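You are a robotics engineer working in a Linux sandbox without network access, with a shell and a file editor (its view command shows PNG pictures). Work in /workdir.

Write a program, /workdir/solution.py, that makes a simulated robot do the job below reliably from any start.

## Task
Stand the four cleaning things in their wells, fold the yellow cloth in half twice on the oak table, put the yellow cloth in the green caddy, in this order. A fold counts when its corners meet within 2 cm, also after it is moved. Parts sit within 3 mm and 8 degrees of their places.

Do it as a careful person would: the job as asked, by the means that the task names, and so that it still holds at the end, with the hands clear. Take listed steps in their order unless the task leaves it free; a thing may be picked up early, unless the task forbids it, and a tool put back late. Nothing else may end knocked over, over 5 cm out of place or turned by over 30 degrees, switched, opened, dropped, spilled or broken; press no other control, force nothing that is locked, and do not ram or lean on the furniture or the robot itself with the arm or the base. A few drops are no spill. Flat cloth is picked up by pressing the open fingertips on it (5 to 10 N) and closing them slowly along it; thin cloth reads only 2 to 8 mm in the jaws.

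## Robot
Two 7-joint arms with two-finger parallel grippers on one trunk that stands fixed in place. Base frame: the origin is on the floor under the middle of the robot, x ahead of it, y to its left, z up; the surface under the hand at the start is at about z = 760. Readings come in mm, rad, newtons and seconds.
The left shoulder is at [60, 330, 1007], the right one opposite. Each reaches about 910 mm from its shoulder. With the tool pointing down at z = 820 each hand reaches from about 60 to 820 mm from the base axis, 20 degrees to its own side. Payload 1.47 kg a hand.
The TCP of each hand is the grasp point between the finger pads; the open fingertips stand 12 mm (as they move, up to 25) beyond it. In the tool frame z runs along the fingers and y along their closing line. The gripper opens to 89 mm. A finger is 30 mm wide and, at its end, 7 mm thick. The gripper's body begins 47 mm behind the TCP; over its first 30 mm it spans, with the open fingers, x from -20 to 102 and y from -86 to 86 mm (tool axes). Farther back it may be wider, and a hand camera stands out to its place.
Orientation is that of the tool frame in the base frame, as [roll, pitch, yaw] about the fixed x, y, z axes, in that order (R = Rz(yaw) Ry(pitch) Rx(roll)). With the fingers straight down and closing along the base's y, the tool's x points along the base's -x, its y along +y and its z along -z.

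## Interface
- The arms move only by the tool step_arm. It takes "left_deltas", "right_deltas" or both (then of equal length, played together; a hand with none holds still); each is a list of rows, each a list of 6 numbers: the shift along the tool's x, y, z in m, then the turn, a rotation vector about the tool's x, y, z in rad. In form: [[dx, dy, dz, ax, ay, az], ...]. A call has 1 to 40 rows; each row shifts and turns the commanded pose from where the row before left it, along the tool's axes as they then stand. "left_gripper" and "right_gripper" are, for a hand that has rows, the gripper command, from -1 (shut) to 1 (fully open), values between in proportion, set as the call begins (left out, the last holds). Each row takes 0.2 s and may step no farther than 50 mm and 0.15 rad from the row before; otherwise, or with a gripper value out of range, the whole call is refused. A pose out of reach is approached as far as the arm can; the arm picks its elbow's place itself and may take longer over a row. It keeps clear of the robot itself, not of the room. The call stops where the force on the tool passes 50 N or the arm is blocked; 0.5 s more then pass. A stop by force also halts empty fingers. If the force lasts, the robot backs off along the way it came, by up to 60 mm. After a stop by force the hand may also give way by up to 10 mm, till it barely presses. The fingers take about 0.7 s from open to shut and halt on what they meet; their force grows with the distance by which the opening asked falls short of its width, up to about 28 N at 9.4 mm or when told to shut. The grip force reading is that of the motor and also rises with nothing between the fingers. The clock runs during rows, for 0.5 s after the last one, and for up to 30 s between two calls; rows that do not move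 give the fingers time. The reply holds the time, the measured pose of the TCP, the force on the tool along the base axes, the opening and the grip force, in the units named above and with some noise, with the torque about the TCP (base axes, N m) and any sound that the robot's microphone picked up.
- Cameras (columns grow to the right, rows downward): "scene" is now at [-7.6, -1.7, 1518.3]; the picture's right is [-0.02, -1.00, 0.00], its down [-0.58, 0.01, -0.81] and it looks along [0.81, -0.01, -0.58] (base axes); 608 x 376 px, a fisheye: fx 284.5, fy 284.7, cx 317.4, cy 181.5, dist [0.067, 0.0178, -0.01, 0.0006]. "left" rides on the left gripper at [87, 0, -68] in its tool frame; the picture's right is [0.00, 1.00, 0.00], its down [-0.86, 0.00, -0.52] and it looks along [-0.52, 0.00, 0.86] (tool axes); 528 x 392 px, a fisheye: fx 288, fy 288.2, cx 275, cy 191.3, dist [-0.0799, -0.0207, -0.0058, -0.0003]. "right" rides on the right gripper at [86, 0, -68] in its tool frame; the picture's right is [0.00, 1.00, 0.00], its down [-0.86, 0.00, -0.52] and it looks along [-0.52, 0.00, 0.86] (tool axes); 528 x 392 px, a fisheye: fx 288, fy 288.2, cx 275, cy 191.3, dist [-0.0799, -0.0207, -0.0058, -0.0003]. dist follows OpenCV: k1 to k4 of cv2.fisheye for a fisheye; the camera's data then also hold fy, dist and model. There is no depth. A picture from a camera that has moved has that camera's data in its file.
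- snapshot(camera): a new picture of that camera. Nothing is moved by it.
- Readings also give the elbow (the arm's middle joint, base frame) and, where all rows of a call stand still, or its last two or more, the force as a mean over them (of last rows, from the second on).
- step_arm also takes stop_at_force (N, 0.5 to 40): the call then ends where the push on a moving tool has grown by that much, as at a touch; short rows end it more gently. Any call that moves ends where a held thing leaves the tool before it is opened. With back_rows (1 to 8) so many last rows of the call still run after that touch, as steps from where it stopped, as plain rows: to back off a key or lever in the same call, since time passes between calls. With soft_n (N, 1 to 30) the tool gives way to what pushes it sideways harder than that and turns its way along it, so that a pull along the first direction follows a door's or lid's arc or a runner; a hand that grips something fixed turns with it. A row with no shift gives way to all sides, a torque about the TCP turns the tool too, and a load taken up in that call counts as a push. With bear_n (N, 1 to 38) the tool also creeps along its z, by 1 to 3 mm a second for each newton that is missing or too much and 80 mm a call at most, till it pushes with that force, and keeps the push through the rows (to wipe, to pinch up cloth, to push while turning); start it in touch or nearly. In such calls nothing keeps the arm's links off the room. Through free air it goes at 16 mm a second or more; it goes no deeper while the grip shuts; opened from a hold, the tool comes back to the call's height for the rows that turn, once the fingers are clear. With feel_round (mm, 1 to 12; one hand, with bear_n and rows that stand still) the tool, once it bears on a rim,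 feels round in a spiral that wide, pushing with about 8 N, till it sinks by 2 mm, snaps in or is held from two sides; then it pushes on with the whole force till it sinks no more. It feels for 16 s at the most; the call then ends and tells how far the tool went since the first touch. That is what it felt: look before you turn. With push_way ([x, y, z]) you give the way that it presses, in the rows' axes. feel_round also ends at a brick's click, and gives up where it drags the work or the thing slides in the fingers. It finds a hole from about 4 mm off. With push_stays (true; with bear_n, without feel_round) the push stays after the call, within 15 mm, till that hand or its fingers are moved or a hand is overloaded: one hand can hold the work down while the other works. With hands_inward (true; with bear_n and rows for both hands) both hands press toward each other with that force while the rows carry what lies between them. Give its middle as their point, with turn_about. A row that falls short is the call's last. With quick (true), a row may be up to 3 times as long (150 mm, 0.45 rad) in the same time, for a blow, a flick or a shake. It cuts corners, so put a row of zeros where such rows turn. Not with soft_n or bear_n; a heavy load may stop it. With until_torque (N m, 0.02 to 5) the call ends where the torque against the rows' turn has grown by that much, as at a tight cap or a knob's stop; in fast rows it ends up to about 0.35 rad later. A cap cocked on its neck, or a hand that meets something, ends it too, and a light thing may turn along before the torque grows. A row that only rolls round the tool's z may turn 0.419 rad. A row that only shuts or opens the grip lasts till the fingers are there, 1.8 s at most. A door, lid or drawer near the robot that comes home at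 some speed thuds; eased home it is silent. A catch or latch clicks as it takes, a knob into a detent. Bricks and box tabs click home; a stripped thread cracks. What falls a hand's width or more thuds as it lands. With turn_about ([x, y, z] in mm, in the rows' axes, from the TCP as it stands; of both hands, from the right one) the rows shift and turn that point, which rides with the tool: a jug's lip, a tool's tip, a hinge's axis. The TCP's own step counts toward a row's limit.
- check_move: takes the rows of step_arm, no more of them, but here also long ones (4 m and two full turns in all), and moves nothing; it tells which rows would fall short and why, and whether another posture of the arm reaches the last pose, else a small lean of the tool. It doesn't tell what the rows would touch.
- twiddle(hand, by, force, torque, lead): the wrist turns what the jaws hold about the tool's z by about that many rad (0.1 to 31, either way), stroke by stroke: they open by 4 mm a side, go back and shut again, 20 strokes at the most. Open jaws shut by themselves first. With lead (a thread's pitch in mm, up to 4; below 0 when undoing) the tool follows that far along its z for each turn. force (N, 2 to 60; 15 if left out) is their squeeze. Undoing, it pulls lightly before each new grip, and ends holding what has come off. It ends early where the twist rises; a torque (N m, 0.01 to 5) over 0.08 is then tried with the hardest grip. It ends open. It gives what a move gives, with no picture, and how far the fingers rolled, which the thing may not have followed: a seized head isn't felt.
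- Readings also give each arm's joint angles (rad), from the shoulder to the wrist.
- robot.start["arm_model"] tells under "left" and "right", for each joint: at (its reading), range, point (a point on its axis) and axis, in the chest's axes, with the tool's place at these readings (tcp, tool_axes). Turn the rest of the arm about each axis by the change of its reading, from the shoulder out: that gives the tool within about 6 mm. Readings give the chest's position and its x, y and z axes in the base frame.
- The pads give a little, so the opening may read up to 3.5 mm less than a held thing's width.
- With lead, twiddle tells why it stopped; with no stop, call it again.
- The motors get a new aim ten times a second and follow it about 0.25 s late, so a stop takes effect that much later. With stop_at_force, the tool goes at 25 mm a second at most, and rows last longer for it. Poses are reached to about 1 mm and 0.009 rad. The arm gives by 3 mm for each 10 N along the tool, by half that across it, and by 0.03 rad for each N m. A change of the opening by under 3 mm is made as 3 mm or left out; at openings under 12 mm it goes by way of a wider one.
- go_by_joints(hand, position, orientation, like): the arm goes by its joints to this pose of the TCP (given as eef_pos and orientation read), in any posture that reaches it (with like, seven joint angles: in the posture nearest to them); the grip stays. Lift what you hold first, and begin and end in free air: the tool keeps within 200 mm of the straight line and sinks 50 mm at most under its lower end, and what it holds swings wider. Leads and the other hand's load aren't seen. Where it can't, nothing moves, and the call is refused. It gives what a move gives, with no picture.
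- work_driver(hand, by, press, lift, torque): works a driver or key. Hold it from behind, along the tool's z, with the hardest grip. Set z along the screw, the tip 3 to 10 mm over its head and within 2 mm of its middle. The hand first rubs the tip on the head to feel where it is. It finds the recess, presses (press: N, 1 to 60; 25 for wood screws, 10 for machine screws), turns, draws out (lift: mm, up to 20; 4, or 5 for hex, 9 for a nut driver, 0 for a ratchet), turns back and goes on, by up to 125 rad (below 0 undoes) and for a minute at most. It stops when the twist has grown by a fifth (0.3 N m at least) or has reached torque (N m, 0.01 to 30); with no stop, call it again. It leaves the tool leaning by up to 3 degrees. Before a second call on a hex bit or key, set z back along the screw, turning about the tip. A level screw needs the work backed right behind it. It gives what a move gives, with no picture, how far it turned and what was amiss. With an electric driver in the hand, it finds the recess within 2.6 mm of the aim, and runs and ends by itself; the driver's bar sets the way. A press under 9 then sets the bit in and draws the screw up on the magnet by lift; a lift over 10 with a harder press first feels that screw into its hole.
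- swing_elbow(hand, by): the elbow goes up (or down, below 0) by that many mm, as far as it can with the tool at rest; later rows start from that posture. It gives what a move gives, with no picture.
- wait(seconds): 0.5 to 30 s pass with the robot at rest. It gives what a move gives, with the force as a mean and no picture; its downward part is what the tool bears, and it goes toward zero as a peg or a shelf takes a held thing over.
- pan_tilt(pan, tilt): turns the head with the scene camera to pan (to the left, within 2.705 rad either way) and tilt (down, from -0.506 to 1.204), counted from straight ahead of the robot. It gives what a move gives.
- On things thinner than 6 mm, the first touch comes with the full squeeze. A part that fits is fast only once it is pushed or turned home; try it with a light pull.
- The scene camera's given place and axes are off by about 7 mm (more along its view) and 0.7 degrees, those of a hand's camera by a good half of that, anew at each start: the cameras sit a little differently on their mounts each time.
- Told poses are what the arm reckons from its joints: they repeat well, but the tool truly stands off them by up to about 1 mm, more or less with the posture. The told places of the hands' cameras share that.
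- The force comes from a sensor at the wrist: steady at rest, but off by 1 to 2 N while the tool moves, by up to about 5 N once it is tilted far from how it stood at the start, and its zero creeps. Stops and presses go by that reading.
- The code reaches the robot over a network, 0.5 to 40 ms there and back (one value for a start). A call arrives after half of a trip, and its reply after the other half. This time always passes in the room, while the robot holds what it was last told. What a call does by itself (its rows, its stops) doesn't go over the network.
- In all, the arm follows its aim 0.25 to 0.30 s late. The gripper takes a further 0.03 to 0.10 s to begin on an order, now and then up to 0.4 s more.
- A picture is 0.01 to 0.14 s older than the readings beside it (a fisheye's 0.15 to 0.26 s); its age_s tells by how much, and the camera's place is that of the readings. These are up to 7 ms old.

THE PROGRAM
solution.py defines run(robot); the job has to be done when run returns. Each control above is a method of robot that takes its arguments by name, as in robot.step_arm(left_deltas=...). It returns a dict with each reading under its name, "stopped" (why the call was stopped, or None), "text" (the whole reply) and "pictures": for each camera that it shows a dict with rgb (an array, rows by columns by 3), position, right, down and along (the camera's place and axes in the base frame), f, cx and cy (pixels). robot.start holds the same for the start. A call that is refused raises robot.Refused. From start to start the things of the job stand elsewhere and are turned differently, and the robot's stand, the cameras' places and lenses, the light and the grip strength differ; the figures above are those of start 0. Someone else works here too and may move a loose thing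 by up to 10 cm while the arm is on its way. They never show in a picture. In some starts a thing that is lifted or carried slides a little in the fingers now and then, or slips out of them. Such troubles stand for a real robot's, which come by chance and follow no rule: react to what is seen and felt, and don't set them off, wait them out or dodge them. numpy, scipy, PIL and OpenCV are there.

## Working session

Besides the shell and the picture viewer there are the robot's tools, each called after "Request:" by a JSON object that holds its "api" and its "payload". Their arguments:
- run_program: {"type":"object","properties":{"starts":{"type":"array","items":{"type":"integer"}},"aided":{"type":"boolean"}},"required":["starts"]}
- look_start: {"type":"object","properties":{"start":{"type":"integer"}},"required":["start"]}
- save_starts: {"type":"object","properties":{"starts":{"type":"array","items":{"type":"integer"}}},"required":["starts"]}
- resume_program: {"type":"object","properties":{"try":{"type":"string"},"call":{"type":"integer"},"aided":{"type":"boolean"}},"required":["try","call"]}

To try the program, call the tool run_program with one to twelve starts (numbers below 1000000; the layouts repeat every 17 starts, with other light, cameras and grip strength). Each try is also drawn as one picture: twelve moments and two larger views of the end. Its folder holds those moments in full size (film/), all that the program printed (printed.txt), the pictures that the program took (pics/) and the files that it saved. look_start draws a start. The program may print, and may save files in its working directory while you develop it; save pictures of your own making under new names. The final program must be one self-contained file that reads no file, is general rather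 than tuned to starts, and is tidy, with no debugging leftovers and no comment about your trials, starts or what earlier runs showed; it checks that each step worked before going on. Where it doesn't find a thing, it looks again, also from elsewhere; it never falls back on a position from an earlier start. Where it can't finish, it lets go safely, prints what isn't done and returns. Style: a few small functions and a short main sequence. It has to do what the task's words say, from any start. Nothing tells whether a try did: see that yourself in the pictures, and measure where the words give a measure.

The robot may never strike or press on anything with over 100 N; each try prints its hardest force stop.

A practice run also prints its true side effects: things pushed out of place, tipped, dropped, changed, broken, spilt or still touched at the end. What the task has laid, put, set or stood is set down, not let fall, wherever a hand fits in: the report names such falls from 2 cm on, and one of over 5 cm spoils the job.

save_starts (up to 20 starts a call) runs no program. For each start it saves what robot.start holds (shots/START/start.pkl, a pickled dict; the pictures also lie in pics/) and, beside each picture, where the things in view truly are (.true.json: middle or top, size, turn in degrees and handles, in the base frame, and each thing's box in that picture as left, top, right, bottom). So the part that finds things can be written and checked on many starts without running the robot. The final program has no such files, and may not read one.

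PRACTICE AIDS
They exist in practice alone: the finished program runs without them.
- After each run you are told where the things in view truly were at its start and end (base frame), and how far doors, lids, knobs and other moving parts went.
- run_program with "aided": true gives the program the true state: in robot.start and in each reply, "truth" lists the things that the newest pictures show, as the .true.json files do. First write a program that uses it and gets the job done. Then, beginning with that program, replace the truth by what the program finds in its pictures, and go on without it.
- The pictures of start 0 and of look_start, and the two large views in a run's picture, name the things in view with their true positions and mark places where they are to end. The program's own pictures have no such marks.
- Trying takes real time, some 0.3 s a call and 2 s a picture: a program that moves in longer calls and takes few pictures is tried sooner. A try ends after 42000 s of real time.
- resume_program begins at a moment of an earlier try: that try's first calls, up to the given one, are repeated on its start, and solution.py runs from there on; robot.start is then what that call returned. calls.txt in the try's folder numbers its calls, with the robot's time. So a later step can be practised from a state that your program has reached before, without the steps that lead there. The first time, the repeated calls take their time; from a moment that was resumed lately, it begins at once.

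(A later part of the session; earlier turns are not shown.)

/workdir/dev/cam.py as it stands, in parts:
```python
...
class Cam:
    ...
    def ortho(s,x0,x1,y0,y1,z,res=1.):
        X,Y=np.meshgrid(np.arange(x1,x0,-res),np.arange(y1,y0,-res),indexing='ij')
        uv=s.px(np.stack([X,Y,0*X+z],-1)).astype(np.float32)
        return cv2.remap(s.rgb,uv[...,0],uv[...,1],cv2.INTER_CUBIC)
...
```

Request:
{"api": "run_program", "payload": {"starts": [0,1,3,4,5,10], "aided": true}}

```text
start 0: the program ran to its end; ended at 44 s after 24 calls; force stops 0; side effects: none; picture: runs/005_start0/film.png
truly, at the start (base frame, mm): green caddy middle [556.0, 246.0, 773.0], turned -87.0 degrees; screen spray middle [718.0, 230.0, 818.0], turned 180.0 degrees; alcohol bottle middle [601.0, 478.0, 805.0], turned -126.0 degrees; swab tube middle [761.0, 455.0, 804.0], turned 131.0 degrees; lens brush middle [615.0, 419.0, 805.0], turned -114.0 degrees; yellow cloth middle [586.0, -190.0, 775.0], its own corners [[614.0, -122.0, 767.0], [551.0, -170.0, 761.0], [543.0, -313.0, 761.0], [700.0, -167.0, 762.0]], 27% lying open; green caddy top [557.0, 217.0, 764.0], turned -87.0 degrees; fan tester switch middle [755.0, 58.0, 788.0], turned to -9.0 degrees (shut -9.0, open 9.0); fan tester middle [791.0, 50.0, 776.0], turned -90.0 degrees; mains connector middle [765.0, 173.0, 767.0], turned 0.0 degrees; fan tester battery middle [832.0, 50.0, 771.0], turned -90.0 degrees
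truly, at the end (base frame, mm): green caddy middle [556.0, 246.0, 773.0], turned -87.0 degrees; screen spray middle [718.0, 230.0, 818.0], turned 180.0 degrees; alcohol bottle middle [601.0, 478.0, 805.0], turned -126.0 degrees; swab tube middle [761.0, 455.0, 804.0], turned 131.0 degrees; lens brush middle [615.0, 419.0, 805.0], turned -114.0 degrees; yellow cloth middle [589.0, -191.0, 775.0], its own corners [[616.0, -123.0, 766.0], [551.0, -170.0, 761.0], [539.0, -310.0, 779.0], [705.0, -174.0, 761.0]], 28% lying open; green caddy top [557.0, 217.0, 764.0], turned -87.0 degrees; parts dish middle [765.0, -490.0, 770.0], turned -90.0 degrees; cover screw middle [615.0, -638.0, 799.0], turned -94.0 degrees; base cover middle [891.0, -269.0, 800.0], turned -94.0 degrees; power brick middle [891.0, -275.0, 780.0], turned -94.0 degrees; cover screw middle [655.0, -641.0, 799.0], turned -94.0 degrees; cross screwdriver middle [953.0, -161.0, 773.0], turned -29.0 degrees; brick cover middle [630.0, -715.0, 797.0], turned -94.0 degrees; fan tester switch middle [755.0, 58.0, 788.0], turned to -9.0 degrees (shut -9.0, open 9.0); grey power brick middle [630.0, -715.0, 777.0], turned -94.0 degrees
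truly, parts that move: fan tester switch turns from -9 (shut) to 9 (open) degrees: -9 at the start, -9 to -9 on the way, -9 at the end; quiet fan rotor turns from 0 (shut) to 360 (open) degrees: 0 at the start, 0 to 0 on the way, 0 at the end; blower rotor turns from 0 (shut) to 360 (open) degrees: 0 at the start, 0 to 0 on the way, 0 at the end
variant 0 12 65
   cloth  [[614.0, -122.0, 767.0], [551.0, -170.0, 761.0], [543.0, -313.0, 761.0], [700.0, -167.0, 762.0]] 0.27 813.0
3 [-0.82637881 -0.5631146 ] -2.5434426969241786
stopped stopped in row 7 (right hand): the force on the tool changed by as much as was asked; the 
touch t 9.6 wall 36 ('right', [690.1, -173.5, 779.9], [0.3, 0.1, 0.8], 64.8, 0.1)
bear t 11.2 wall 49 ('right', [690.6, -173.8, 779.6], [-3.7, -0.8, 7.9], 65.5, 2.4)
shut t 14.3 wall 74 ('right', [690.7, -172.2, 784.9], [-0.5, 1.5, 7.0], 2.0, 27.9)
lift t 15.6 wall 86 ('right', [690.0, -174.4, 835.8], [0.3, 0.3, 0.0], 2.0, 28.0)
   cloth  [[616.0, -123.0, 767.0], [551.0, -170.0, 761.0], [543.0, -313.0, 761.0], [695.0, -172.0, 811.0]] 0.28 826.0
   cloth  [[616.0, -123.0, 766.0], [551.0, -170.0, 761.0], [543.0, -313.0, 761.0], [704.0, -177.0, 761.0]] 0.28 810.0
2 [0.78351469 0.62137326] -2.471098474366972
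stopped stopped in row 8 (right hand): the force on the tool changed by as much as was asked; the 
touch t 30.8 wall 141 ('right', [552.3, -305.8, 780.1], [0.0, -0.2, 0.5], 64.8, 0.2)
bear t 32.3 wall 145 ('right', [552.7, -306.2, 779.9], [-3.0, -0.3, 6.7], 65.2, 2.1)
shut t 38.8 wall 206 ('right', [553.1, -305.9, 784.9], [0.1, 0.0, 7.0], 2.9, 2.9)
lift t 40.2 wall 223 ('right', [550.9, -306.1, 837.0], [0.0, -0.2, 0.3], 2.9, 3.7)
   cloth  [[617.0, -124.0, 765.0], [551.0, -170.0, 761.0], [551.0, -306.0, 837.0], [705.0, -174.0, 761.0]] 0.27 837.0
 t 43.5 wall 245 ('left', [420.1, 331.4, 1100.5], [0.0, 0.2, 0.2], 88.7, 0.1) ('right', [552.5, -305.6, 879.7], [-0.1, 0.1, -0.1], 44.5, 0.0)

start 1: the program ran to its end; ended at 38 s after 24 calls; force stops 0; side effects: none; picture: runs/005_start1/film.png
truly, at the start (base frame, mm): green caddy middle [561.0, 137.0, 773.0], turned 74.0 degrees; screen spray middle [745.0, 388.0, 818.0], turned -130.0 degrees; alcohol bottle middle [471.0, 366.0, 805.0], turned 39.0 degrees; swab tube middle [521.0, 478.0, 804.0], turned 45.0 degrees; lens brush middle [592.0, 329.0, 805.0], turned -108.0 degrees; yellow cloth middle [640.0, -189.0, 777.0], its own corners [[630.0, -119.0, 775.0], [603.0, -195.0, 761.0], [634.0, -328.0, 761.0], [720.0, -107.0, 761.0]], 31% lying open; green caddy top [569.0, 165.0, 764.0], turned 74.0 degrees; fan tester switch middle [755.0, 58.0, 788.0], turned to -9.0 degrees (shut -9.0, open 9.0); fan tester middle [791.0, 50.0, 776.0], turned -90.0 degrees
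truly, at the end (base frame, mm): green caddy middle [561.0, 137.0, 773.0], turned 74.0 degrees; screen spray middle [745.0, 388.0, 818.0], turned -130.0 degrees; alcohol bottle middle [471.0, 366.0, 805.0], turned 39.0 degrees; swab tube middle [521.0, 478.0, 804.0], turned 45.0 degrees; lens brush middle [592.0, 329.0, 805.0], turned -108.0 degrees; yellow cloth middle [645.0, -189.0, 774.0], its own corners [[641.0, -122.0, 765.0], [603.0, -194.0, 761.0], [661.0, -335.0, 766.0], [745.0, -106.0, 761.0]], 30% lying open; green caddy top [569.0, 165.0, 764.0], turned 74.0 degrees; case screw middle [859.0, -343.0, 802.0], turned -62.0 degrees; parts dish middle [765.0, -490.0, 770.0], turned -90.0 degrees; base cover middle [891.0, -269.0, 800.0], turned -94.0 degrees; power brick middle [891.0, -275.0, 780.0], turned -94.0 degrees; cross screwdriver middle [953.0, -161.0, 773.0], turned -29.0 degrees; cover screw middle [655.0, -641.0, 799.0], turned -94.0 degrees; large blower middle [979.0, -293.0, 773.0], turned -93.0 degrees; fan tester switch middle [755.0, 58.0, 788.0], turned to -9.0 degrees (shut -9.0, open 9.0); fan tester middle [791.0, 50.0, 776.0], turned -90.0 degrees
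truly, parts that move: fan tester switch turns from -9 (shut) to 9 (open) degrees: -9 at the start, -9 to -9 on the way, -9 at the end; current dial turns from 0 (shut) to 240 (open) degrees: -0 at the start, -0 to -0 on the way, -0 at the end; quiet fan rotor turns from 0 (shut) to 360 (open) degrees: 0 at the start, 0 to 0 on the way, 0 at the end; blower rotor turns from 0 (shut) to 360 (open) degrees: 0 at the start, 0 to 0 on the way, 0 at the end
variant 1 20 45
   cloth  [[630.0, -119.0, 775.0], [603.0, -195.0, 761.0], [634.0, -328.0, 761.0], [720.0, -107.0, 761.0]] 0.31 813.0
3 [-0.1708019  -0.98530539] -1.7424397959975633
stopped stopped in row 6 (right hand): the force on the tool changed by as much as was asked; the 
touch t 8.4 wall 34 ('right', [716.8, -125.8, 785.7], [0.2, 0.0, 0.6], 44.8, 0.1)
bear t 9.9 wall 46 ('right', [717.5, -125.6, 785.2], [-1.2, -0.9, 7.6], 45.2, 1.4)
shut t 16.4 wall 99 ('right', [717.6, -125.0, 786.6], [0.0, 0.6, 6.2], 2.3, 9.5)
lift t 17.9 wall 111 ('right', [715.5, -127.8, 835.2], [0.1, 0.0, 0.1], 2.3, 10.0)
   cloth  [[639.0, -120.0, 767.0], [603.0, -195.0, 761.0], [637.0, -328.0, 761.0], [719.0, -107.0, 808.0]] 0.29 821.0
   cloth  [[640.0, -121.0, 766.0], [603.0, -195.0, 761.0], [637.0, -328.0, 761.0], [738.0, -93.0, 761.0]] 0.33 810.0
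2 [0.6671658  0.74490926] -2.3011938379143952
stopped stopped in row 6 (right hand): the force on the tool changed by as much as was asked; the 
touch t 29.1 wall 162 ('right', [651.0, -313.1, 785.8], [0.0, -0.1, 0.8], 44.5, 0.1)
bear t 30.7 wall 177 ('right', [651.2, -313.3, 785.3], [-1.6, -0.9, 7.5], 44.8, 1.2)
shut t 33.4 wall 203 ('right', [652.0, -312.6, 786.4], [-1.3, 0.6, 7.1], 2.9, 28.0)
lift t 34.7 wall 218 ('right', [648.6, -314.0, 835.0], [-0.2, -0.1, -0.5], 2.9, 28.1)
   cloth  [[641.0, -123.0, 763.0], [602.0, -194.0, 761.0], [640.0, -323.0, 822.0], [745.0, -106.0, 761.0]] 0.28 826.0
 t 38.3 wall 244 ('left', [420.5, 330.4, 1100.1], [0.2, 0.0, -0.1], 88.7, 0.0) ('right', [649.9, -313.7, 878.9], [0.0, -0.1, -0.4], 44.8, 0.1)

start 3: the program ran to its end; ended at 45 s after 24 calls; force stops 0; side effects: none; picture: runs/005_start3/film.png
truly, at the start (base frame, mm): green caddy middle [554.0, 147.0, 773.0], turned -94.0 degrees; screen spray middle [693.0, 365.0, 818.0], turned -27.0 degrees; alcohol bottle middle [568.0, 331.0, 805.0], turned 143.0 degrees; swab tube middle [456.0, 327.0, 804.0], turned -67.0 degrees; lens brush middle [595.0, 384.0, 805.0], turned -98.0 degrees; yellow cloth middle [502.0, -245.0, 777.0], its own corners [[535.0, -168.0, 771.0], [476.0, -237.0, 761.0], [454.0, -360.0, 761.0], [599.0, -231.0, 761.0]], 24% lying open; green caddy top [552.0, 118.0, 764.0], turned -94.0 degrees; fan tester switch middle [705.0, 8.0, 788.0], turned to -9.0 degrees (shut -9.0, open 9.0); fan tester middle [740.0, 0.0, 776.0], turned -90.0 degrees; fan tester battery middle [782.0, 0.0, 771.0], turned -90.0 degrees; mains connector middle [715.0, 123.0, 767.0], turned 0.0 degrees
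truly, at the end (base frame, mm): green caddy middle [554.0, 147.0, 773.0], turned -94.0 degrees; screen spray middle [693.0, 365.0, 818.0], turned -27.0 degrees; alcohol bottle middle [568.0, 331.0, 805.0], turned 143.0 degrees; swab tube middle [456.0, 327.0, 804.0], turned -67.0 degrees; lens brush middle [595.0, 384.0, 805.0], turned -98.0 degrees; yellow cloth middle [507.0, -249.0, 774.0], its own corners [[546.0, -176.0, 761.0], [476.0, -237.0, 761.0], [449.0, -363.0, 770.0], [625.0, -244.0, 761.0]], 27% lying open; green caddy top [552.0, 118.0, 764.0], turned -94.0 degrees; parts dish middle [715.0, -540.0, 770.0], turned -90.0 degrees; cover screw middle [565.0, -688.0, 799.0], turned -94.0 degrees; base cover middle [841.0, -319.0, 800.0], turned -94.0 degrees; cover screw middle [605.0, -691.0, 799.0], turned -94.0 degrees; power brick middle [841.0, -325.0, 780.0], turned -94.0 degrees; cross screwdriver middle [903.0, -211.0, 773.0], turned -29.0 degrees; cross screwdriver middle [455.0, -780.0, 775.0], turned -88.0 degrees; brick cover middle [580.0, -765.0, 797.0], turned -94.0 degrees; fan tester middle [740.0, 0.0, 776.0], turned -90.0 degrees
truly, parts that move: fan tester switch turns from -9 (shut) to 9 (open) degrees: -9 at the start, -9 to -9 on the way, -9 at the end; blower rotor turns from 0 (shut) to 360 (open) degrees: 0 at the start, 0 to 0 on the way, 0 at the end
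variant 3 30 40
   cloth  [[535.0, -168.0, 771.0], [476.0, -237.0, 761.0], [454.0, -360.0, 761.0], [599.0, -231.0, 761.0]] 0.24 816.0
3 [-0.81425299 -0.58051018] -2.522237545562705
stopped stopped in row 7 (right hand): the force on the tool changed by as much as was asked; the 
touch t 8.6 wall 40 ('right', [575.2, -248.3, 786.1], [-0.2, 0.2, 1.1], 40.5, 0.3)
bear t 10.1 wall 52 ('right', [575.5, -248.4, 785.7], [-1.5, 0.2, 7.2], 40.7, 0.7)
shut t 16.6 wall 116 ('right', [576.2, -248.3, 786.3], [0.7, -0.2, 6.2], 2.3, 2.4)
lift t 18.0 wall 128 ('right', [573.0, -249.2, 836.0], [0.1, 0.1, 0.0], 1.6, 27.9)
   cloth  [[545.0, -175.0, 763.0], [476.0, -237.0, 761.0], [454.0, -361.0, 761.0], [601.0, -225.0, 808.0]] 0.25 814.0
   cloth  [[545.0, -175.0, 761.0], [476.0, -237.0, 761.0], [454.0, -361.0, 761.0], [621.0, -228.0, 761.0]] 0.26 813.0
2 [0.83879833 0.54444225] -2.5658686229563803
stopped stopped in row 5 (right hand): the force on the tool changed by as much as was asked; the 
touch t 32.7 wall 196 ('right', [479.6, -344.6, 787.7], [-0.2, 0.0, 1.2], 39.6, 0.1)
bear t 34.2 wall 212 ('right', [480.4, -345.5, 786.4], [-0.7, -1.2, 6.8], 40.0, 1.4)
shut t 40.7 wall 291 ('right', [481.7, -345.1, 787.7], [0.4, -0.4, 6.8], 2.8, 13.4)
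lift t 42.1 wall 311 ('right', [477.1, -344.9, 835.6], [0.0, 0.0, 0.0], 2.8, 13.4)
   cloth  [[546.0, -176.0, 761.0], [476.0, -237.0, 761.0], [453.0, -360.0, 821.0], [620.0, -253.0, 761.0]] 0.24 830.0
 t 45.4 wall 339 ('left', [420.1, 330.1, 1100.2], [0.1, 0.1, 0.1], 88.8, 0.1) ('right', [478.8, -345.1, 880.3], [0.1, 0.0, -0.2], 44.4, 0.1)

start 4: the program ran to its end; ended at 45 s after 24 calls; force stops 0; side effects: none; picture: runs/005_start4/film.png
truly, at the start (base frame, mm): green caddy middle [454.0, 161.0, 773.0], turned -90.0 degrees; screen spray middle [701.0, 235.0, 818.0], turned 43.0 degrees; alcohol bottle middle [397.0, 371.0, 805.0], turned -63.0 degrees; swab tube middle [456.0, 377.0, 804.0], turned -136.0 degrees; lens brush middle [696.0, 388.0, 805.0], turned -99.0 degrees; yellow cloth middle [473.0, -270.0, 777.0], its own corners [[504.0, -208.0, 761.0], [432.0, -256.0, 761.0], [405.0, -385.0, 761.0], [579.0, -250.0, 761.0]], 27% lying open; green caddy top [454.0, 132.0, 764.0], turned -90.0 degrees; mains connector middle [665.0, 123.0, 767.0], turned 0.0 degrees; fan tester switch middle [655.0, 8.0, 788.0], turned to -9.0 degrees (shut -9.0, open 9.0); fan tester middle [690.0, 0.0, 776.0], turned -90.0 degrees; load switch middle [779.0, 131.0, 818.0], turned to -9.0 degrees (shut -9.0, open 9.0)
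truly, at the end (base frame, mm): green caddy middle [454.0, 161.0, 773.0], turned -90.0 degrees; screen spray middle [701.0, 235.0, 818.0], turned 43.0 degrees; alcohol bottle middle [397.0, 371.0, 805.0], turned -63.0 degrees; swab tube middle [456.0, 377.0, 804.0], turned -136.0 degrees; lens brush middle [696.0, 388.0, 805.0], turned -99.0 degrees; yellow cloth middle [481.0, -273.0, 776.0], its own corners [[506.0, -207.0, 761.0], [432.0, -256.0, 761.0], [401.0, -383.0, 768.0], [566.0, -244.0, 771.0]], 28% lying open; green caddy top [454.0, 132.0, 764.0], turned -90.0 degrees; parts dish middle [665.0, -540.0, 770.0], turned -90.0 degrees; cover screw middle [515.0, -688.0, 799.0], turned -94.0 degrees; cover screw middle [555.0, -691.0, 799.0], turned -94.0 degrees; base cover middle [791.0, -319.0, 800.0], turned -94.0 degrees; power brick middle [791.0, -325.0, 780.0], turned -94.0 degrees; cross screwdriver middle [405.0, -780.0, 775.0], turned -88.0 degrees; brick cover middle [530.0, -765.0, 797.0], turned -94.0 degrees; grey power brick middle [530.0, -765.0, 777.0], turned -94.0 degrees; cross screwdriver middle [853.0, -211.0, 773.0], turned -29.0 degrees
truly, parts that move: fan tester switch turns from -9 (shut) to 9 (open) degrees: -9 at the start, -9 to -9 on the way, -9 at the end; load switch turns from -9 (shut) to 9 (open) degrees: -9 at the start, -9 to -9 on the way, -9 at the end; blower rotor turns from 0 (shut) to 360 (open) degrees: 0 at the start, 0 to 0 on the way, 0 at the end
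variant 4 20 80
   cloth  [[504.0, -208.0, 761.0], [432.0, -256.0, 761.0], [405.0, -385.0, 761.0], [579.0, -250.0, 761.0]] 0.27 823.0
3 [-0.6774196  -0.73559683] -2.315045365525273
stopped stopped in row 9 (right hand): the force on the tool changed by as much as was asked; the 
touch t 9.1 wall 32 ('right', [565.5, -265.5, 777.0], [-0.2, -0.2, 0.6], 80.0, 0.9)
bear t 10.7 wall 44 ('right', [565.3, -264.4, 775.8], [-2.0, -0.5, 7.2], 81.1, 3.1)
shut t 17.2 wall 104 ('right', [566.7, -264.4, 786.0], [0.4, -0.6, 6.1], 2.9, 7.1)
lift t 18.6 wall 118 ('right', [563.4, -265.5, 835.6], [-0.4, -0.3, 0.3], 2.9, 6.7)
   cloth  [[506.0, -207.0, 761.0], [432.0, -256.0, 761.0], [404.0, -386.0, 761.0], [578.0, -249.0, 837.0]] 0.27 842.0
   cloth  [[506.0, -207.0, 761.0], [432.0, -256.0, 761.0], [404.0, -386.0, 761.0], [554.0, -239.0, 770.0]] 0.29 821.0
2 [0.88688048 0.46199893] -2.6613448842439973
stopped stopped in row 9 (right hand): the force on the tool changed by as much as was asked; the 
touch t 33.9 wall 188 ('right', [421.5, -376.5, 776.0], [-0.1, -0.7, 0.5], 80.0, 0.2)
bear t 36.0 wall 200 ('right', [421.9, -376.4, 775.5], [-1.0, -0.5, 4.1], 80.4, 0.4)
shut t 40.0 wall 233 ('right', [421.8, -376.7, 784.4], [-2.2, -0.3, 8.8], 2.1, 27.3)
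lift t 41.4 wall 244 ('right', [420.7, -376.5, 837.9], [-0.2, -0.5, -0.5], 2.1, 28.0)
   cloth  [[506.0, -207.0, 761.0], [432.0, -256.0, 761.0], [413.0, -381.0, 830.0], [566.0, -244.0, 771.0]] 0.26 836.0
 t 45.0 wall 272 ('left', [419.6, 330.0, 1100.0], [0.2, -0.2, 0.2], 88.7, 0.1) ('right', [421.5, -376.7, 880.2], [0.0, -0.9, -0.5], 44.5, 0.0)

start 5: the program ran to its end; ended at 38 s after 24 calls; force stops 0; side effects: none; picture: runs/005_start5/film.png
truly, at the start (base frame, mm): green caddy middle [532.0, 247.0, 773.0], turned -172.0 degrees; screen spray middle [577.0, 442.0, 818.0], turned 170.0 degrees; alcohol bottle middle [724.0, 472.0, 805.0], turned -3.0 degrees; swab tube middle [482.0, 467.0, 804.0], turned 84.0 degrees; lens brush middle [716.0, 394.0, 805.0], turned -84.0 degrees; yellow cloth middle [547.0, -99.0, 777.0], its own corners [[581.0, -36.0, 768.0], [516.0, -81.0, 761.0], [515.0, -222.0, 761.0], [649.0, -79.0, 762.0]], 25% lying open; green caddy top [503.0, 243.0, 764.0], turned -172.0 degrees; fan tester switch middle [705.0, 58.0, 788.0], turned to -9.0 degrees (shut -9.0, open 9.0); fan tester middle [741.0, 50.0, 776.0], turned -90.0 degrees; mains connector middle [715.0, 173.0, 767.0], turned 0.0 degrees; fan tester battery middle [782.0, 50.0, 771.0], turned -90.0 degrees; current dial middle [827.0, 123.0, 825.0], turned to -0.0 degrees (shut 0.0, open 240.0)
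truly, at the end (base frame, mm): green caddy middle [532.0, 247.0, 773.0], turned -172.0 degrees; screen spray middle [577.0, 442.0, 818.0], turned 170.0 degrees; alcohol bottle middle [724.0, 472.0, 805.0], turned -3.0 degrees; swab tube middle [482.0, 467.0, 804.0], turned 84.0 degrees; lens brush middle [716.0, 394.0, 805.0], turned -84.0 degrees; yellow cloth middle [553.0, -109.0, 775.0], its own corners [[587.0, -46.0, 761.0], [516.0, -81.0, 761.0], [526.0, -242.0, 765.0], [666.0, -108.0, 761.0]], 27% lying open; green caddy top [503.0, 243.0, 764.0], turned -172.0 degrees; base cover middle [841.0, -269.0, 800.0], turned -94.0 degrees; power brick middle [841.0, -275.0, 780.0], turned -94.0 degrees; fan tester switch middle [705.0, 58.0, 788.0], turned to -9.0 degrees (shut -9.0, open 9.0); fan tester middle [741.0, 50.0, 776.0], turned -90.0 degrees; parts dish middle [715.0, -490.0, 770.0], turned -90.0 degrees; cross screwdriver middle [903.0, -161.0, 773.0], turned -29.0 degrees; fan tester battery middle [782.0, 50.0, 771.0], turned -90.0 degrees; large blower middle [929.0, -293.0, 773.0], turned -93.0 degrees; quiet fan middle [919.0, -74.0, 765.0], turned 93.0 degrees
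truly, parts that move: fan tester switch turns from -9 (shut) to 9 (open) degrees: -9 at the start, -9 to -9 on the way, -9 at the end; current dial turns from 0 (shut) to 240 (open) degrees: -0 at the start, -0 to -0 on the way, -0 at the end; quiet fan rotor turns from 0 (shut) to 360 (open) degrees: 0 at the start, 0 to 0 on the way, 0 at the end; blower rotor turns from 0 (shut) to 360 (open) degrees: 0 at the start, 0 to 0 on the way, 0 at the end
variant 5 15 45
   cloth  [[581.0, -36.0, 768.0], [516.0, -81.0, 761.0], [515.0, -222.0, 761.0], [649.0, -79.0, 762.0]] 0.25 813.0
3 [-0.68604591 -0.72755825] -2.3268366214369163
stopped stopped in row 6 (right hand): the force on the tool changed by as much as was asked; the 
touch t 9.8 wall 35 ('right', [638.3, -89.4, 784.5], [0.1, 0.0, 0.9], 45.0, 0.0)
bear t 11.3 wall 46 ('right', [638.2, -88.6, 783.8], [-1.7, -0.5, 6.9], 45.3, 1.7)
shut t 14.1 wall 70 ('right', [639.4, -88.3, 785.3], [0.5, 1.2, 6.3], 1.6, 27.2)
lift t 15.4 wall 81 ('right', [637.4, -92.0, 834.7], [0.0, 0.1, -0.3], 1.6, 27.1)
   cloth  [[587.0, -45.0, 761.0], [516.0, -81.0, 761.0], [515.0, -223.0, 761.0], [644.0, -107.0, 791.0]] 0.25 821.0
   cloth  [[587.0, -45.0, 761.0], [516.0, -81.0, 761.0], [515.0, -223.0, 761.0], [661.0, -98.0, 761.0]] 0.27 811.0
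2 [0.89476676 0.44653381] -2.6787049228621846
stopped stopped in row 6 (right hand): the force on the tool changed by as much as was asked; the 
touch t 30.0 wall 134 ('right', [528.1, -216.1, 784.6], [0.2, 0.1, 1.2], 44.0, 0.0)
bear t 31.5 wall 144 ('right', [528.9, -215.6, 784.0], [-0.8, 0.1, 6.0], 44.3, 0.5)
shut t 33.7 wall 165 ('right', [529.8, -215.2, 785.6], [0.1, 0.8, 6.6], 2.8, 27.0)
lift t 35.0 wall 180 ('right', [527.0, -217.3, 835.8], [-0.2, -0.2, -0.2], 2.8, 26.8)
   cloth  [[587.0, -46.0, 761.0], [516.0, -81.0, 761.0], [515.0, -222.0, 822.0], [666.0, -108.0, 761.0]] 0.26 833.0
 t 38.4 wall 213 ('left', [419.1, 330.6, 1099.6], [0.0, -0.2, -0.5], 88.7, 0.2) ('right', [527.9, -216.3, 879.9], [0.0, 0.2, -0.5], 44.0, 0.0)

start 10: the program ran to its end; ended at 39 s after 24 calls; force stops 0; side effects: none; picture: runs/005_start10/film.png
truly, at the start (base frame, mm): green caddy middle [552.0, 147.0, 773.0], turned -91.0 degrees; screen spray middle [729.0, 434.0, 818.0], turned 142.0 degrees; alcohol bottle middle [712.0, 151.0, 805.0], turned 37.0 degrees; swab tube middle [567.0, 341.0, 804.0], turned -79.0 degrees; lens brush middle [691.0, 222.0, 805.0], turned -98.0 degrees; yellow cloth middle [577.0, -186.0, 776.0], its own corners [[580.0, -130.0, 769.0], [535.0, -189.0, 761.0], [580.0, -310.0, 761.0], [661.0, -107.0, 761.0]], 27% lying open; green caddy top [551.0, 118.0, 764.0], turned -91.0 degrees; fan tester switch middle [755.0, 8.0, 788.0], turned to -9.0 degrees (shut -9.0, open 9.0); fan tester middle [790.0, 0.0, 776.0], turned -90.0 degrees
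truly, at the end (base frame, mm): green caddy middle [552.0, 147.0, 773.0], turned -91.0 degrees; screen spray middle [729.0, 434.0, 818.0], turned 142.0 degrees; alcohol bottle middle [712.0, 151.0, 805.0], turned 37.0 degrees; swab tube middle [567.0, 341.0, 804.0], turned -79.0 degrees; lens brush middle [691.0, 222.0, 805.0], turned -98.0 degrees; yellow cloth middle [580.0, -185.0, 776.0], its own corners [[585.0, -131.0, 773.0], [535.0, -189.0, 761.0], [554.0, -303.0, 781.0], [663.0, -89.0, 761.0]], 27% lying open; green caddy top [551.0, 118.0, 764.0], turned -91.0 degrees; base cover middle [891.0, -319.0, 800.0], turned -94.0 degrees; power brick middle [891.0, -325.0, 780.0], turned -94.0 degrees; parts dish middle [765.0, -540.0, 770.0], turned -90.0 degrees; cross screwdriver middle [953.0, -211.0, 773.0], turned -29.0 degrees; fan tester middle [790.0, 0.0, 776.0], turned -90.0 degrees; fan tester battery middle [832.0, 0.0, 771.0], turned -90.0 degrees; blower rotor middle [977.0, -348.0, 772.0], turned to 0.0 degrees (shut 0.0, open 360.0); large blower middle [979.0, -343.0, 773.0], turned -93.0 degrees; quiet fan middle [969.0, -124.0, 765.0], turned 93.0 degrees
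truly, parts that move: fan tester switch turns from -9 (shut) to 9 (open) degrees: -9 at the start, -9 to -9 on the way, -9 at the end; current dial turns from 0 (shut) to 240 (open) degrees: -0 at the start, -0 to -0 on the way, -0 at the end; blower rotor turns from 0 (shut) to 360 (open) degrees: 0 at the start, 0 to 0 on the way, 0 at the end
variant 10 25 60
   cloth  [[580.0, -130.0, 769.0], [535.0, -189.0, 761.0], [580.0, -310.0, 761.0], [661.0, -107.0, 761.0]] 0.27 819.0
3 [-0.5879325  -0.80890999] -2.1992968737749417
stopped stopped in row 7 (right hand): the force on the tool changed by as much as was asked; the 
touch t 9.6 wall 37 ('right', [646.7, -126.4, 783.0], [0.2, 0.0, 0.6], 60.0, 0.1)
bear t 11.1 wall 48 ('right', [647.0, -126.5, 782.5], [-1.1, -0.1, 6.2], 60.5, 1.5)
shut t 14.1 wall 73 ('right', [647.7, -126.2, 786.5], [0.3, 0.3, 7.2], 10.3, 27.1)
lift t 15.4 wall 86 ('right', [644.4, -127.7, 835.2], [0.1, 0.1, -0.3], 10.1, 25.7)
   cloth  [[584.0, -130.0, 771.0], [535.0, -189.0, 761.0], [580.0, -313.0, 761.0], [648.0, -119.0, 834.0]] 0.25 838.0
   cloth  [[584.0, -130.0, 772.0], [535.0, -189.0, 761.0], [580.0, -313.0, 761.0], [657.0, -83.0, 761.0]] 0.28 821.0
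2 [0.27507674 0.96142227] -1.8494658514635
stopped stopped in row 7 (right hand): the force on the tool changed by as much as was asked; the 
touch t 28.9 wall 145 ('right', [586.6, -289.2, 782.3], [0.2, 0.5, 1.4], 60.0, 0.4)
bear t 30.4 wall 158 ('right', [588.0, -289.6, 781.3], [-0.1, -0.6, 6.2], 60.7, 1.9)
shut t 34.0 wall 197 ('right', [588.2, -289.0, 786.1], [-1.0, 0.5, 7.2], 2.4, 27.4)
lift t 35.3 wall 215 ('right', [585.5, -288.2, 836.5], [0.2, 0.5, -0.2], 2.4, 28.5)
   cloth  [[585.0, -131.0, 772.0], [535.0, -189.0, 761.0], [579.0, -310.0, 833.0], [663.0, -89.0, 761.0]] 0.25 833.0
 t 38.6 wall 248 ('left', [419.6, 330.0, 1099.7], [0.1, 0.5, -0.1], 88.8, 0.1) ('right', [586.3, -288.9, 880.3], [-0.1, 0.2, 0.2], 44.4, 0.1)
```

```bash
cd /workdir; for d in $(ls -d runs/* | tail -6); do echo $d; grep -v -E "^stopped stopped in row . \(right hand\): the force|^bear" $d/printed.txt | cut -c1-170; done
```

```text
runs/005_start0
variant 0 12 65
   cloth  [[614.0, -122.0, 767.0], [551.0, -170.0, 761.0], [543.0, -313.0, 761.0], [700.0, -167.0, 762.0]] 0.27 813.0
3 [-0.82637881 -0.5631146 ] -2.5434426969241786
touch t 9.6 wall 36 ('right', [690.1, -173.5, 779.9], [0.3, 0.1, 0.8], 64.8, 0.1)
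shut t 14.3 wall 74 ('right', [690.7, -172.2, 784.9], [-0.5, 1.5, 7.0], 2.0, 27.9)
lift t 15.6 wall 86 ('right', [690.0, -174.4, 835.8], [0.3, 0.3, 0.0], 2.0, 28.0)
   cloth  [[616.0, -123.0, 767.0], [551.0, -170.0, 761.0], [543.0, -313.0, 761.0], [695.0, -172.0, 811.0]] 0.28 826.0
   cloth  [[616.0, -123.0, 766.0], [551.0, -170.0, 761.0], [543.0, -313.0, 761.0], [704.0, -177.0, 761.0]] 0.28 810.0
2 [0.78351469 0.62137326] -2.471098474366972
touch t 30.8 wall 141 ('right', [552.3, -305.8, 780.1], [0.0, -0.2, 0.5], 64.8, 0.2)
shut t 38.8 wall 206 ('right', [553.1, -305.9, 784.9], [0.1, 0.0, 7.0], 2.9, 2.9)
lift t 40.2 wall 223 ('right', [550.9, -306.1, 837.0], [0.0, -0.2, 0.3], 2.9, 3.7)
   cloth  [[617.0, -124.0, 765.0], [551.0, -170.0, 761.0], [551.0, -306.0, 837.0], [705.0, -174.0, 761.0]] 0.27 837.0
 t 43.5 wall 245 ('left', [420.1, 331.4, 1100.5], [0.0, 0.2, 0.2], 88.7, 0.1) ('right', [552.5, -305.6, 879.7], [-0.1, 0.1, -0.1], 44.5, 0.0)
runs/005_start1
variant 1 20 45
   cloth  [[630.0, -119.0, 775.0], [603.0, -195.0, 761.0], [634.0, -328.0, 761.0], [720.0, -107.0, 761.0]] 0.31 813.0
3 [-0.1708019  -0.98530539] -1.7424397959975633
touch t 8.4 wall 34 ('right', [716.8, -125.8, 785.7], [0.2, 0.0, 0.6], 44.8, 0.1)
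shut t 16.4 wall 99 ('right', [717.6, -125.0, 786.6], [0.0, 0.6, 6.2], 2.3, 9.5)
lift t 17.9 wall 111 ('right', [715.5, -127.8, 835.2], [0.1, 0.0, 0.1], 2.3, 10.0)
   cloth  [[639.0, -120.0, 767.0], [603.0, -195.0, 761.0], [637.0, -328.0, 761.0], [719.0, -107.0, 808.0]] 0.29 821.0
   cloth  [[640.0, -121.0, 766.0], [603.0, -195.0, 761.0], [637.0, -328.0, 761.0], [738.0, -93.0, 761.0]] 0.33 810.0
2 [0.6671658  0.74490926] -2.3011938379143952
touch t 29.1 wall 162 ('right', [651.0, -313.1, 785.8], [0.0, -0.1, 0.8], 44.5, 0.1)
shut t 33.4 wall 203 ('right', [652.0, -312.6, 786.4], [-1.3, 0.6, 7.1], 2.9, 28.0)
lift t 34.7 wall 218 ('right', [648.6, -314.0, 835.0], [-0.2, -0.1, -0.5], 2.9, 28.1)
   cloth  [[641.0, -123.0, 763.0], [602.0, -194.0, 761.0], [640.0, -323.0, 822.0], [745.0, -106.0, 761.0]] 0.28 826.0
 t 38.3 wall 244 ('left', [420.5, 330.4, 1100.1], [0.2, 0.0, -0.1], 88.7, 0.0) ('right', [649.9, -313.7, 878.9], [0.0, -0.1, -0.4], 44.8, 0.1)
runs/005_start10
variant 10 25 60
   cloth  [[580.0, -130.0, 769.0], [535.0, -189.0, 761.0], [580.0, -310.0, 761.0], [661.0, -107.0, 761.0]] 0.27 819.0
3 [-0.5879325  -0.80890999] -2.1992968737749417
touch t 9.6 wall 37 ('right', [646.7, -126.4, 783.0], [0.2, 0.0, 0.6], 60.0, 0.1)
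shut t 14.1 wall 73 ('right', [647.7, -126.2, 786.5], [0.3, 0.3, 7.2], 10.3, 27.1)
lift t 15.4 wall 86 ('right', [644.4, -127.7, 835.2], [0.1, 0.1, -0.3], 10.1, 25.7)
   cloth  [[584.0, -130.0, 771.0], [535.0, -189.0, 761.0], [580.0, -313.0, 761.0], [648.0, -119.0, 834.0]] 0.25 838.0
   cloth  [[584.0, -130.0, 772.0], [535.0, -189.0, 761.0], [580.0, -313.0, 761.0], [657.0, -83.0, 761.0]] 0.28 821.0
2 [0.27507674 0.96142227] -1.8494658514635
touch t 28.9 wall 145 ('right', [586.6, -289.2, 782.3], [0.2, 0.5, 1.4], 60.0, 0.4)
shut t 34.0 wall 197 ('right', [588.2, -289.0, 786.1], [-1.0, 0.5, 7.2], 2.4, 27.4)
lift t 35.3 wall 215 ('right', [585.5, -288.2, 836.5], [0.2, 0.5, -0.2], 2.4, 28.5)
   cloth  [[585.0, -131.0, 772.0], [535.0, -189.0, 761.0], [579.0, -310.0, 833.0], [663.0, -89.0, 761.0]] 0.25 833.0
 t 38.6 wall 248 ('left', [419.6, 330.0, 1099.7], [0.1, 0.5, -0.1], 88.8, 0.1) ('right', [586.3, -288.9, 880.3], [-0.1, 0.2, 0.2], 44.4, 0.1)
runs/005_start3
variant 3 30 40
   cloth  [[535.0, -168.0, 771.0], [476.0, -237.0, 761.0], [454.0, -360.0, 761.0], [599.0, -231.0, 761.0]] 0.24 816.0
3 [-0.81425299 -0.58051018] -2.522237545562705
touch t 8.6 wall 40 ('right', [575.2, -248.3, 786.1], [-0.2, 0.2, 1.1], 40.5, 0.3)
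shut t 16.6 wall 116 ('right', [576.2, -248.3, 786.3], [0.7, -0.2, 6.2], 2.3, 2.4)
lift t 18.0 wall 128 ('right', [573.0, -249.2, 836.0], [0.1, 0.1, 0.0], 1.6, 27.9)
   cloth  [[545.0, -175.0, 763.0], [476.0, -237.0, 761.0], [454.0, -361.0, 761.0], [601.0, -225.0, 808.0]] 0.25 814.0
   cloth  [[545.0, -175.0, 761.0], [476.0, -237.0, 761.0], [454.0, -361.0, 761.0], [621.0, -228.0, 761.0]] 0.26 813.0
2 [0.83879833 0.54444225] -2.5658686229563803
touch t 32.7 wall 196 ('right', [479.6, -344.6, 787.7], [-0.2, 0.0, 1.2], 39.6, 0.1)
shut t 40.7 wall 291 ('right', [481.7, -345.1, 787.7], [0.4, -0.4, 6.8], 2.8, 13.4)
lift t 42.1 wall 311 ('right', [477.1, -344.9, 835.6], [0.0, 0.0, 0.0], 2.8, 13.4)
   cloth  [[546.0, -176.0, 761.0], [476.0, -237.0, 761.0], [453.0, -360.0, 821.0], [620.0, -253.0, 761.0]] 0.24 830.0
 t 45.4 wall 339 ('left', [420.1, 330.1, 1100.2], [0.1, 0.1, 0.1], 88.8, 0.1) ('right', [478.8, -345.1, 880.3], [0.1, 0.0, -0.2], 44.4, 0.1)
runs/005_start4
variant 4 20 80
   cloth  [[504.0, -208.0, 761.0], [432.0, -256.0, 761.0], [405.0, -385.0, 761.0], [579.0, -250.0, 761.0]] 0.27 823.0
3 [-0.6774196  -0.73559683] -2.315045365525273
touch t 9.1 wall 32 ('right', [565.5, -265.5, 777.0], [-0.2, -0.2, 0.6], 80.0, 0.9)
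shut t 17.2 wall 104 ('right', [566.7, -264.4, 786.0], [0.4, -0.6, 6.1], 2.9, 7.1)
lift t 18.6 wall 118 ('right', [563.4, -265.5, 835.6], [-0.4, -0.3, 0.3], 2.9, 6.7)
   cloth  [[506.0, -207.0, 761.0], [432.0, -256.0, 761.0], [404.0, -386.0, 761.0], [578.0, -249.0, 837.0]] 0.27 842.0
   cloth  [[506.0, -207.0, 761.0], [432.0, -256.0, 761.0], [404.0, -386.0, 761.0], [554.0, -239.0, 770.0]] 0.29 821.0
2 [0.88688048 0.46199893] -2.6613448842439973
touch t 33.9 wall 188 ('right', [421.5, -376.5, 776.0], [-0.1, -0.7, 0.5], 80.0, 0.2)
shut t 40.0 wall 233 ('right', [421.8, -376.7, 784.4], [-2.2, -0.3, 8.8], 2.1, 27.3)
lift t 41.4 wall 244 ('right', [420.7, -376.5, 837.9], [-0.2, -0.5, -0.5], 2.1, 28.0)
   cloth  [[506.0, -207.0, 761.0], [432.0, -256.0, 761.0], [413.0, -381.0, 830.0], [566.0, -244.0, 771.0]] 0.26 836.0
 t 45.0 wall 272 ('left', [419.6, 330.0, 1100.0], [0.2, -0.2, 0.2], 88.7, 0.1) ('right', [421.5, -376.7, 880.2], [0.0, -0.9, -0.5], 44.5, 0.0)
runs/005_start5
variant 5 15 45
   cloth  [[581.0, -36.0, 768.0], [516.0, -81.0, 761.0], [515.0, -222.0, 761.0], [649.0, -79.0, 762.0]] 0.25 813.0
3 [-0.68604591 -0.72755825] -2.3268366214369163
touch t 9.8 wall 35 ('right', [638.3, -89.4, 784.5], [0.1, 0.0, 0.9], 45.0, 0.0)
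shut t 14.1 wall 70 ('right', [639.4, -88.3, 785.3], [0.5, 1.2, 6.3], 1.6, 27.2)
lift t 15.4 wall 81 ('right', [637.4, -92.0, 834.7], [0.0, 0.1, -0.3], 1.6, 27.1)
   cloth  [[587.0, -45.0, 761.0], [516.0, -81.0, 761.0], [515.0, -223.0, 761.0], [644.0, -107.0, 791.0]] 0.25 821.0
   cloth  [[587.0, -45.0, 761.0], [516.0, -81.0, 761.0], [515.0, -223.0, 761.0], [661.0, -98.0, 761.0]] 0.27 811.0
2 [0.89476676 0.44653381] -2.6787049228621846
touch t 30.0 wall 134 ('right', [528.1, -216.1, 784.6], [0.2, 0.1, 1.2], 44.0, 0.0)
shut t 33.7 wall 165 ('right', [529.8, -215.2, 785.6], [0.1, 0.8, 6.6], 2.8, 27.0)
lift t 35.0 wall 180 ('right', [527.0, -217.3, 835.8], [-0.2, -0.2, -0.2], 2.8, 26.8)
   cloth  [[587.0, -46.0, 761.0], [516.0, -81.0, 761.0], [515.0, -222.0, 822.0], [666.0, -108.0, 761.0]] 0.26 833.0
 t 38.4 wall 213 ('left', [419.1, 330.6, 1099.6], [0.0, -0.2, -0.5], 88.7, 0.2) ('right', [527.9, -216.3, 879.9], [0.0, 0.2, -0.5], 44.0, 0.0)
```

```bash
cd /workdir
python3 - <<'E'
import glob,cv2,numpy as np
ims=[]
for s in (0,1,3,4,5,10):
    f=sorted(glob.glob(f'/workdir/runs/005_start{s}/pics/*right.png'))
    for k in (2,4):
        i=cv2.imread(f[k])[130:360,130:410]; cv2.putText(i,f'{s} {k}',(3,12),0,.5,(255,255,255)); ims.append(i)
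cv2.imwrite('/workdir/v/a.png',np.vstack([np.hstack(ims[0::2]),np.hstack(ims[1::2])]))
E
```

```text
(no output)
```

View /workdir/v/a.png

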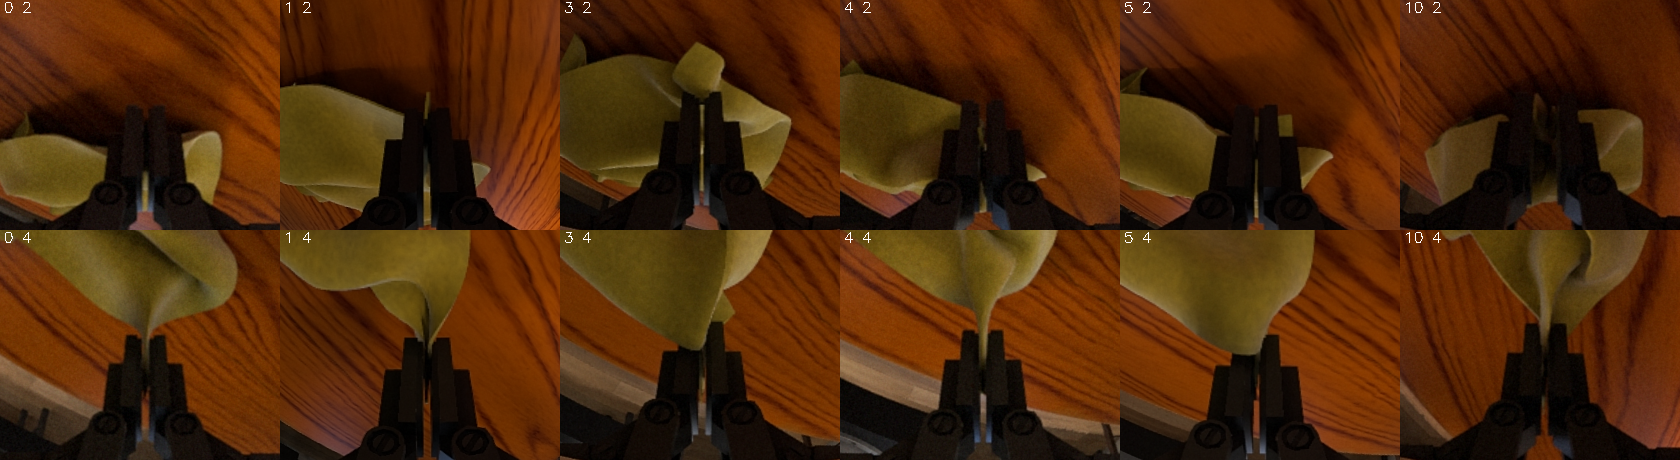

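```bash
cd /workdir; cat > dev/b2.py <<'E'
import numpy as np, cv2, pickle, time
from scipy.spatial.transform import Rotation as Rot
pi=np.pi
DOWN=np.diag([-1.,1,-1]); TABLE=760.
SH={'left':np.array([60.,330,1007]),'right':np.array([60.,-330,1007])}
LOG=open('log.txt','w')
def log(*a):
    print(*[np.round(x,2).tolist() if isinstance(x,(np.ndarray,float)) else x for x in a],file=LOG,flush=True)
def unit(v): return np.asarray(v,float)/np.linalg.norm(v)
def ang(v): return np.arctan2(v[1],v[0])
def dirn(a): return np.array([np.cos(a),np.sin(a)])
def wrap(a,lo=-pi,per=2*pi): return (a-lo)%per+lo
def P(xy,z,yaw,lean=(0,0)): return np.array([xy[0],xy[1],z,yaw,*lean],float)
def axes(q): return Rot.from_rotvec([q[5],-q[4],0]).as_matrix()@Rot.from_euler('z',q[3]).as_matrix()@DOWN
def tip(w): return float(np.interp(w,[0,18,31,44,67,89],[24.5,25.3,24.9,23.6,19.6,12.5]))
def fit_yaw(h,xy,yaw,per=2*pi):
    az=ang(np.array(xy[:2])-SH[h][:2]); return wrap(yaw,az-2*pi,per)
class B:
    def __init__(s,robot):
        s.r=robot; s.s=robot.start; s.t0=time.time(); s.truth=robot.start.get('truth')
    def take(s,rep):
        if 'left_eef_pos' in rep: s.s=rep
        if rep.get('truth'): s.truth=rep['truth']
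        return rep
    def pose(s,h):
        p=np.array(s.s[h+'_eef_pos'],float); R=Rot.from_euler('xyz',s.s[h+'_orientation']).as_matrix()
        z=R[:,2]; lean=z[:2]/(np.hypot(*z[:2])+1e-12)*np.arccos(np.clip(-z[2],-1,1))
        x=axes(P(p,0,0,lean)).T@R[:,0]
        guess=ang(p-SH[h])+s.s[h+'_joint angles'][6]*(1 if h=='left' else -1)-pi
        return P(p,p[2],wrap(-ang(x),guess-pi),lean)
    def rows(s,Q):
        return [[*map(float,axes(a).T@(b[:3]-a[:3])/1000),*map(float,Rot.from_matrix(axes(a).T@axes(b)).as_rotvec())] for a,b in zip(Q,Q[1:])]
    def move(s,step=45,width=None,**kw):
        ways={h:[s.pose(h),*np.atleast_2d(kw.pop(h))] for h in('left','right') if h in kw}
        full={h:[w[0]] for h,w in ways.items()}
        for k in range(len(next(iter(ways.values())))-1):
            n=max(1,*[int(np.ceil(max(np.linalg.norm((w[k+1]-w[k])[:3])/step,np.linalg.norm((w[k+1]-w[k])[3:])/0.135))) for w in ways.values()])
            for h,w in ways.items(): full[h]+=list(np.linspace(w[k],w[k+1],n+1)[1:])
        rows={h:s.rows(f) for h,f in full.items()}
        for i in range(0,len(next(iter(rows.values()))),40):
            a={h+'_deltas':r[i:i+40] for h,r in rows.items()}
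            if width is not None: a.update({h+'_gripper':float(np.clip(width/44.4-1,-1,1)) for h in rows})
            rep=s.take(s.r.step_arm(**a,**kw))
            if rep['stopped']:
                if 'as much as was asked' not in rep['stopped']: log('STOPPED',rep['stopped'][:200])
                break
        else:
            for h,w in ways.items():
                e=s.pose(h)-w[-1]
                if np.linalg.norm(e[:3])>6 or np.linalg.norm(e[3:])>.05: log('SHORT',h,e,rep['text'][:150] if not rep['text'].startswith('t:') else '')
        return rep
    def go(s,h,q,**kw): return s.move(**{h:q},**kw)
    def still(s,hs,n=3,width=None,**kw):
        a={h+'_deltas':[[0]*6]*n for h in hs}
        if width is not None: a.update({h+'_gripper':float(np.clip(width/44.4-1,-1,1)) for h in hs})
        return s.take(s.r.step_arm(**a,**kw))
    def snap(s,c): return Cam(s.take(s.r.snapshot(camera=c))['pictures'][c])
    def thing(s,name): return [x for x in s.truth if x['name']==name][0]
    def show(s,tag='',*hs):
        log(tag,'t',s.s['t'],'wall',round(time.time()-s.t0),*[f"{h[0]} {s.s[h+'_eef_pos']} F{s.s[h+'_contact_force']} w{s.s[h+'_grip_width']} g{s.s[h+'_gripper_force']}" for h in hs or('left','right')])
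    def oc(s,tag=''):
        c=s.thing('yellow cloth'); log('   cloth',tag,np.array(c['own_corners']).astype(int).tolist(),c['lies_open'],c['top_z']); return np.array(c['own_corners'])
    def pinch(s,h,q,w=55,f=7):
        s.go(h,P(q,TABLE+tip(w)+10,q[3],q[4:]),width=w)
        s.go(h,P(q,TABLE+tip(w)-8,q[3],q[4:]),stop_at_force=3,step=4)
        s.still([h],2,bear_n=f); s.still([h],2,bear_n=f,width=0); s.show('shut',h)
        q=s.pose(h); q[2]+=8; s.go(h,q,width=0); s.show('held',h)
def cmask(im):
    f=cv2.GaussianBlur(im,(0,0),1).astype(float)+2
    return (f[...,1]/f[...,0]>.64)&(f[...,1]/f[...,0]<1.1)&(f[...,2]/f[...,1]<.68)&(f[...,0]>30)
def bisect(cam,p,r=25):
    m=cmask(cam.ortho(p[0]-40,p[0]+40,p[1]-40,p[1]+40,761))
    I,J=np.nonzero(m); v=np.stack([40-I,40-J],1); v=v[np.linalg.norm(v,axis=1)<r].mean(0)
    return unit(v)
E
cat > dev/e4.py <<'E'
def run(robot):
    b=B(robot)
    robot.pan_tilt(pan=-.35,tilt=.85)
    c=np.array(b.thing('yellow cloth')['centre']); cad=np.array(b.thing('green caddy')['centre'])
    view=P(c,1000,-.1,(-.4,0))
    b.move(right=view,left=P([430,100],1050,-1.5))
    cam=b.snap('right'); oc=b.oc()
    if np.linalg.norm(oc[3][:2]-SH['left'][:2])>705:
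        d=bisect(cam,oc[3]); yaw=wrap(ang(d),-2*pi); p=oc[3][:2]+18*d
        b.go('right',P(p,860,yaw),width=55); b.pinch('right',P(p,0,yaw))
        goal=np.array([min(c[0]-50,520),min(c[1]+160,cad[1]-190)]); y2=-pi/2; log('goal',goal)
        b.go('right',[P(p,870,yaw),P(goal-[0,20],850,y2),P(goal,793,y2)],step=25)
        b.still(['right'],3,width=50); b.go('right',P(goal,880,y2)); b.go('right',view)
        cam=b.snap('right'); oc=b.oc()
    Q={}
    for h,k in(('left',3),('right',2)):
        d=bisect(cam,oc[k]); p=oc[k][:2]+18*d; Q[h]=P(p,870,fit_yaw(h,p,ang(d))); log(h,Q[h])
    b.move(**Q,width=55)
    for h in Q: b.pinch(h,Q[h])
    m=np.array([480,(Q['left'][1]+Q['right'][1])/2])
    b.move(**{h:P(q,900,q[3]) for h,q in Q.items()},step=30)
    hang=lambda s,z:dict(left=P(m+[0,s/2],z,-pi/2),right=P(m-[0,s/2],z,-1.5*pi))
    b.move(**hang(230,1120),step=30); b.show('hang'); b.snap('scene'); b.oc()
    b.move(**hang(330,1120),step=2,stop_at_force=3); b.show('taut'); b.snap('scene'); b.oc(); b.snap('left'); b.snap('right')
E
cat dev/b2.py dev/cam.py dev/e4.py > solution.py
```

```text
(no output)
```

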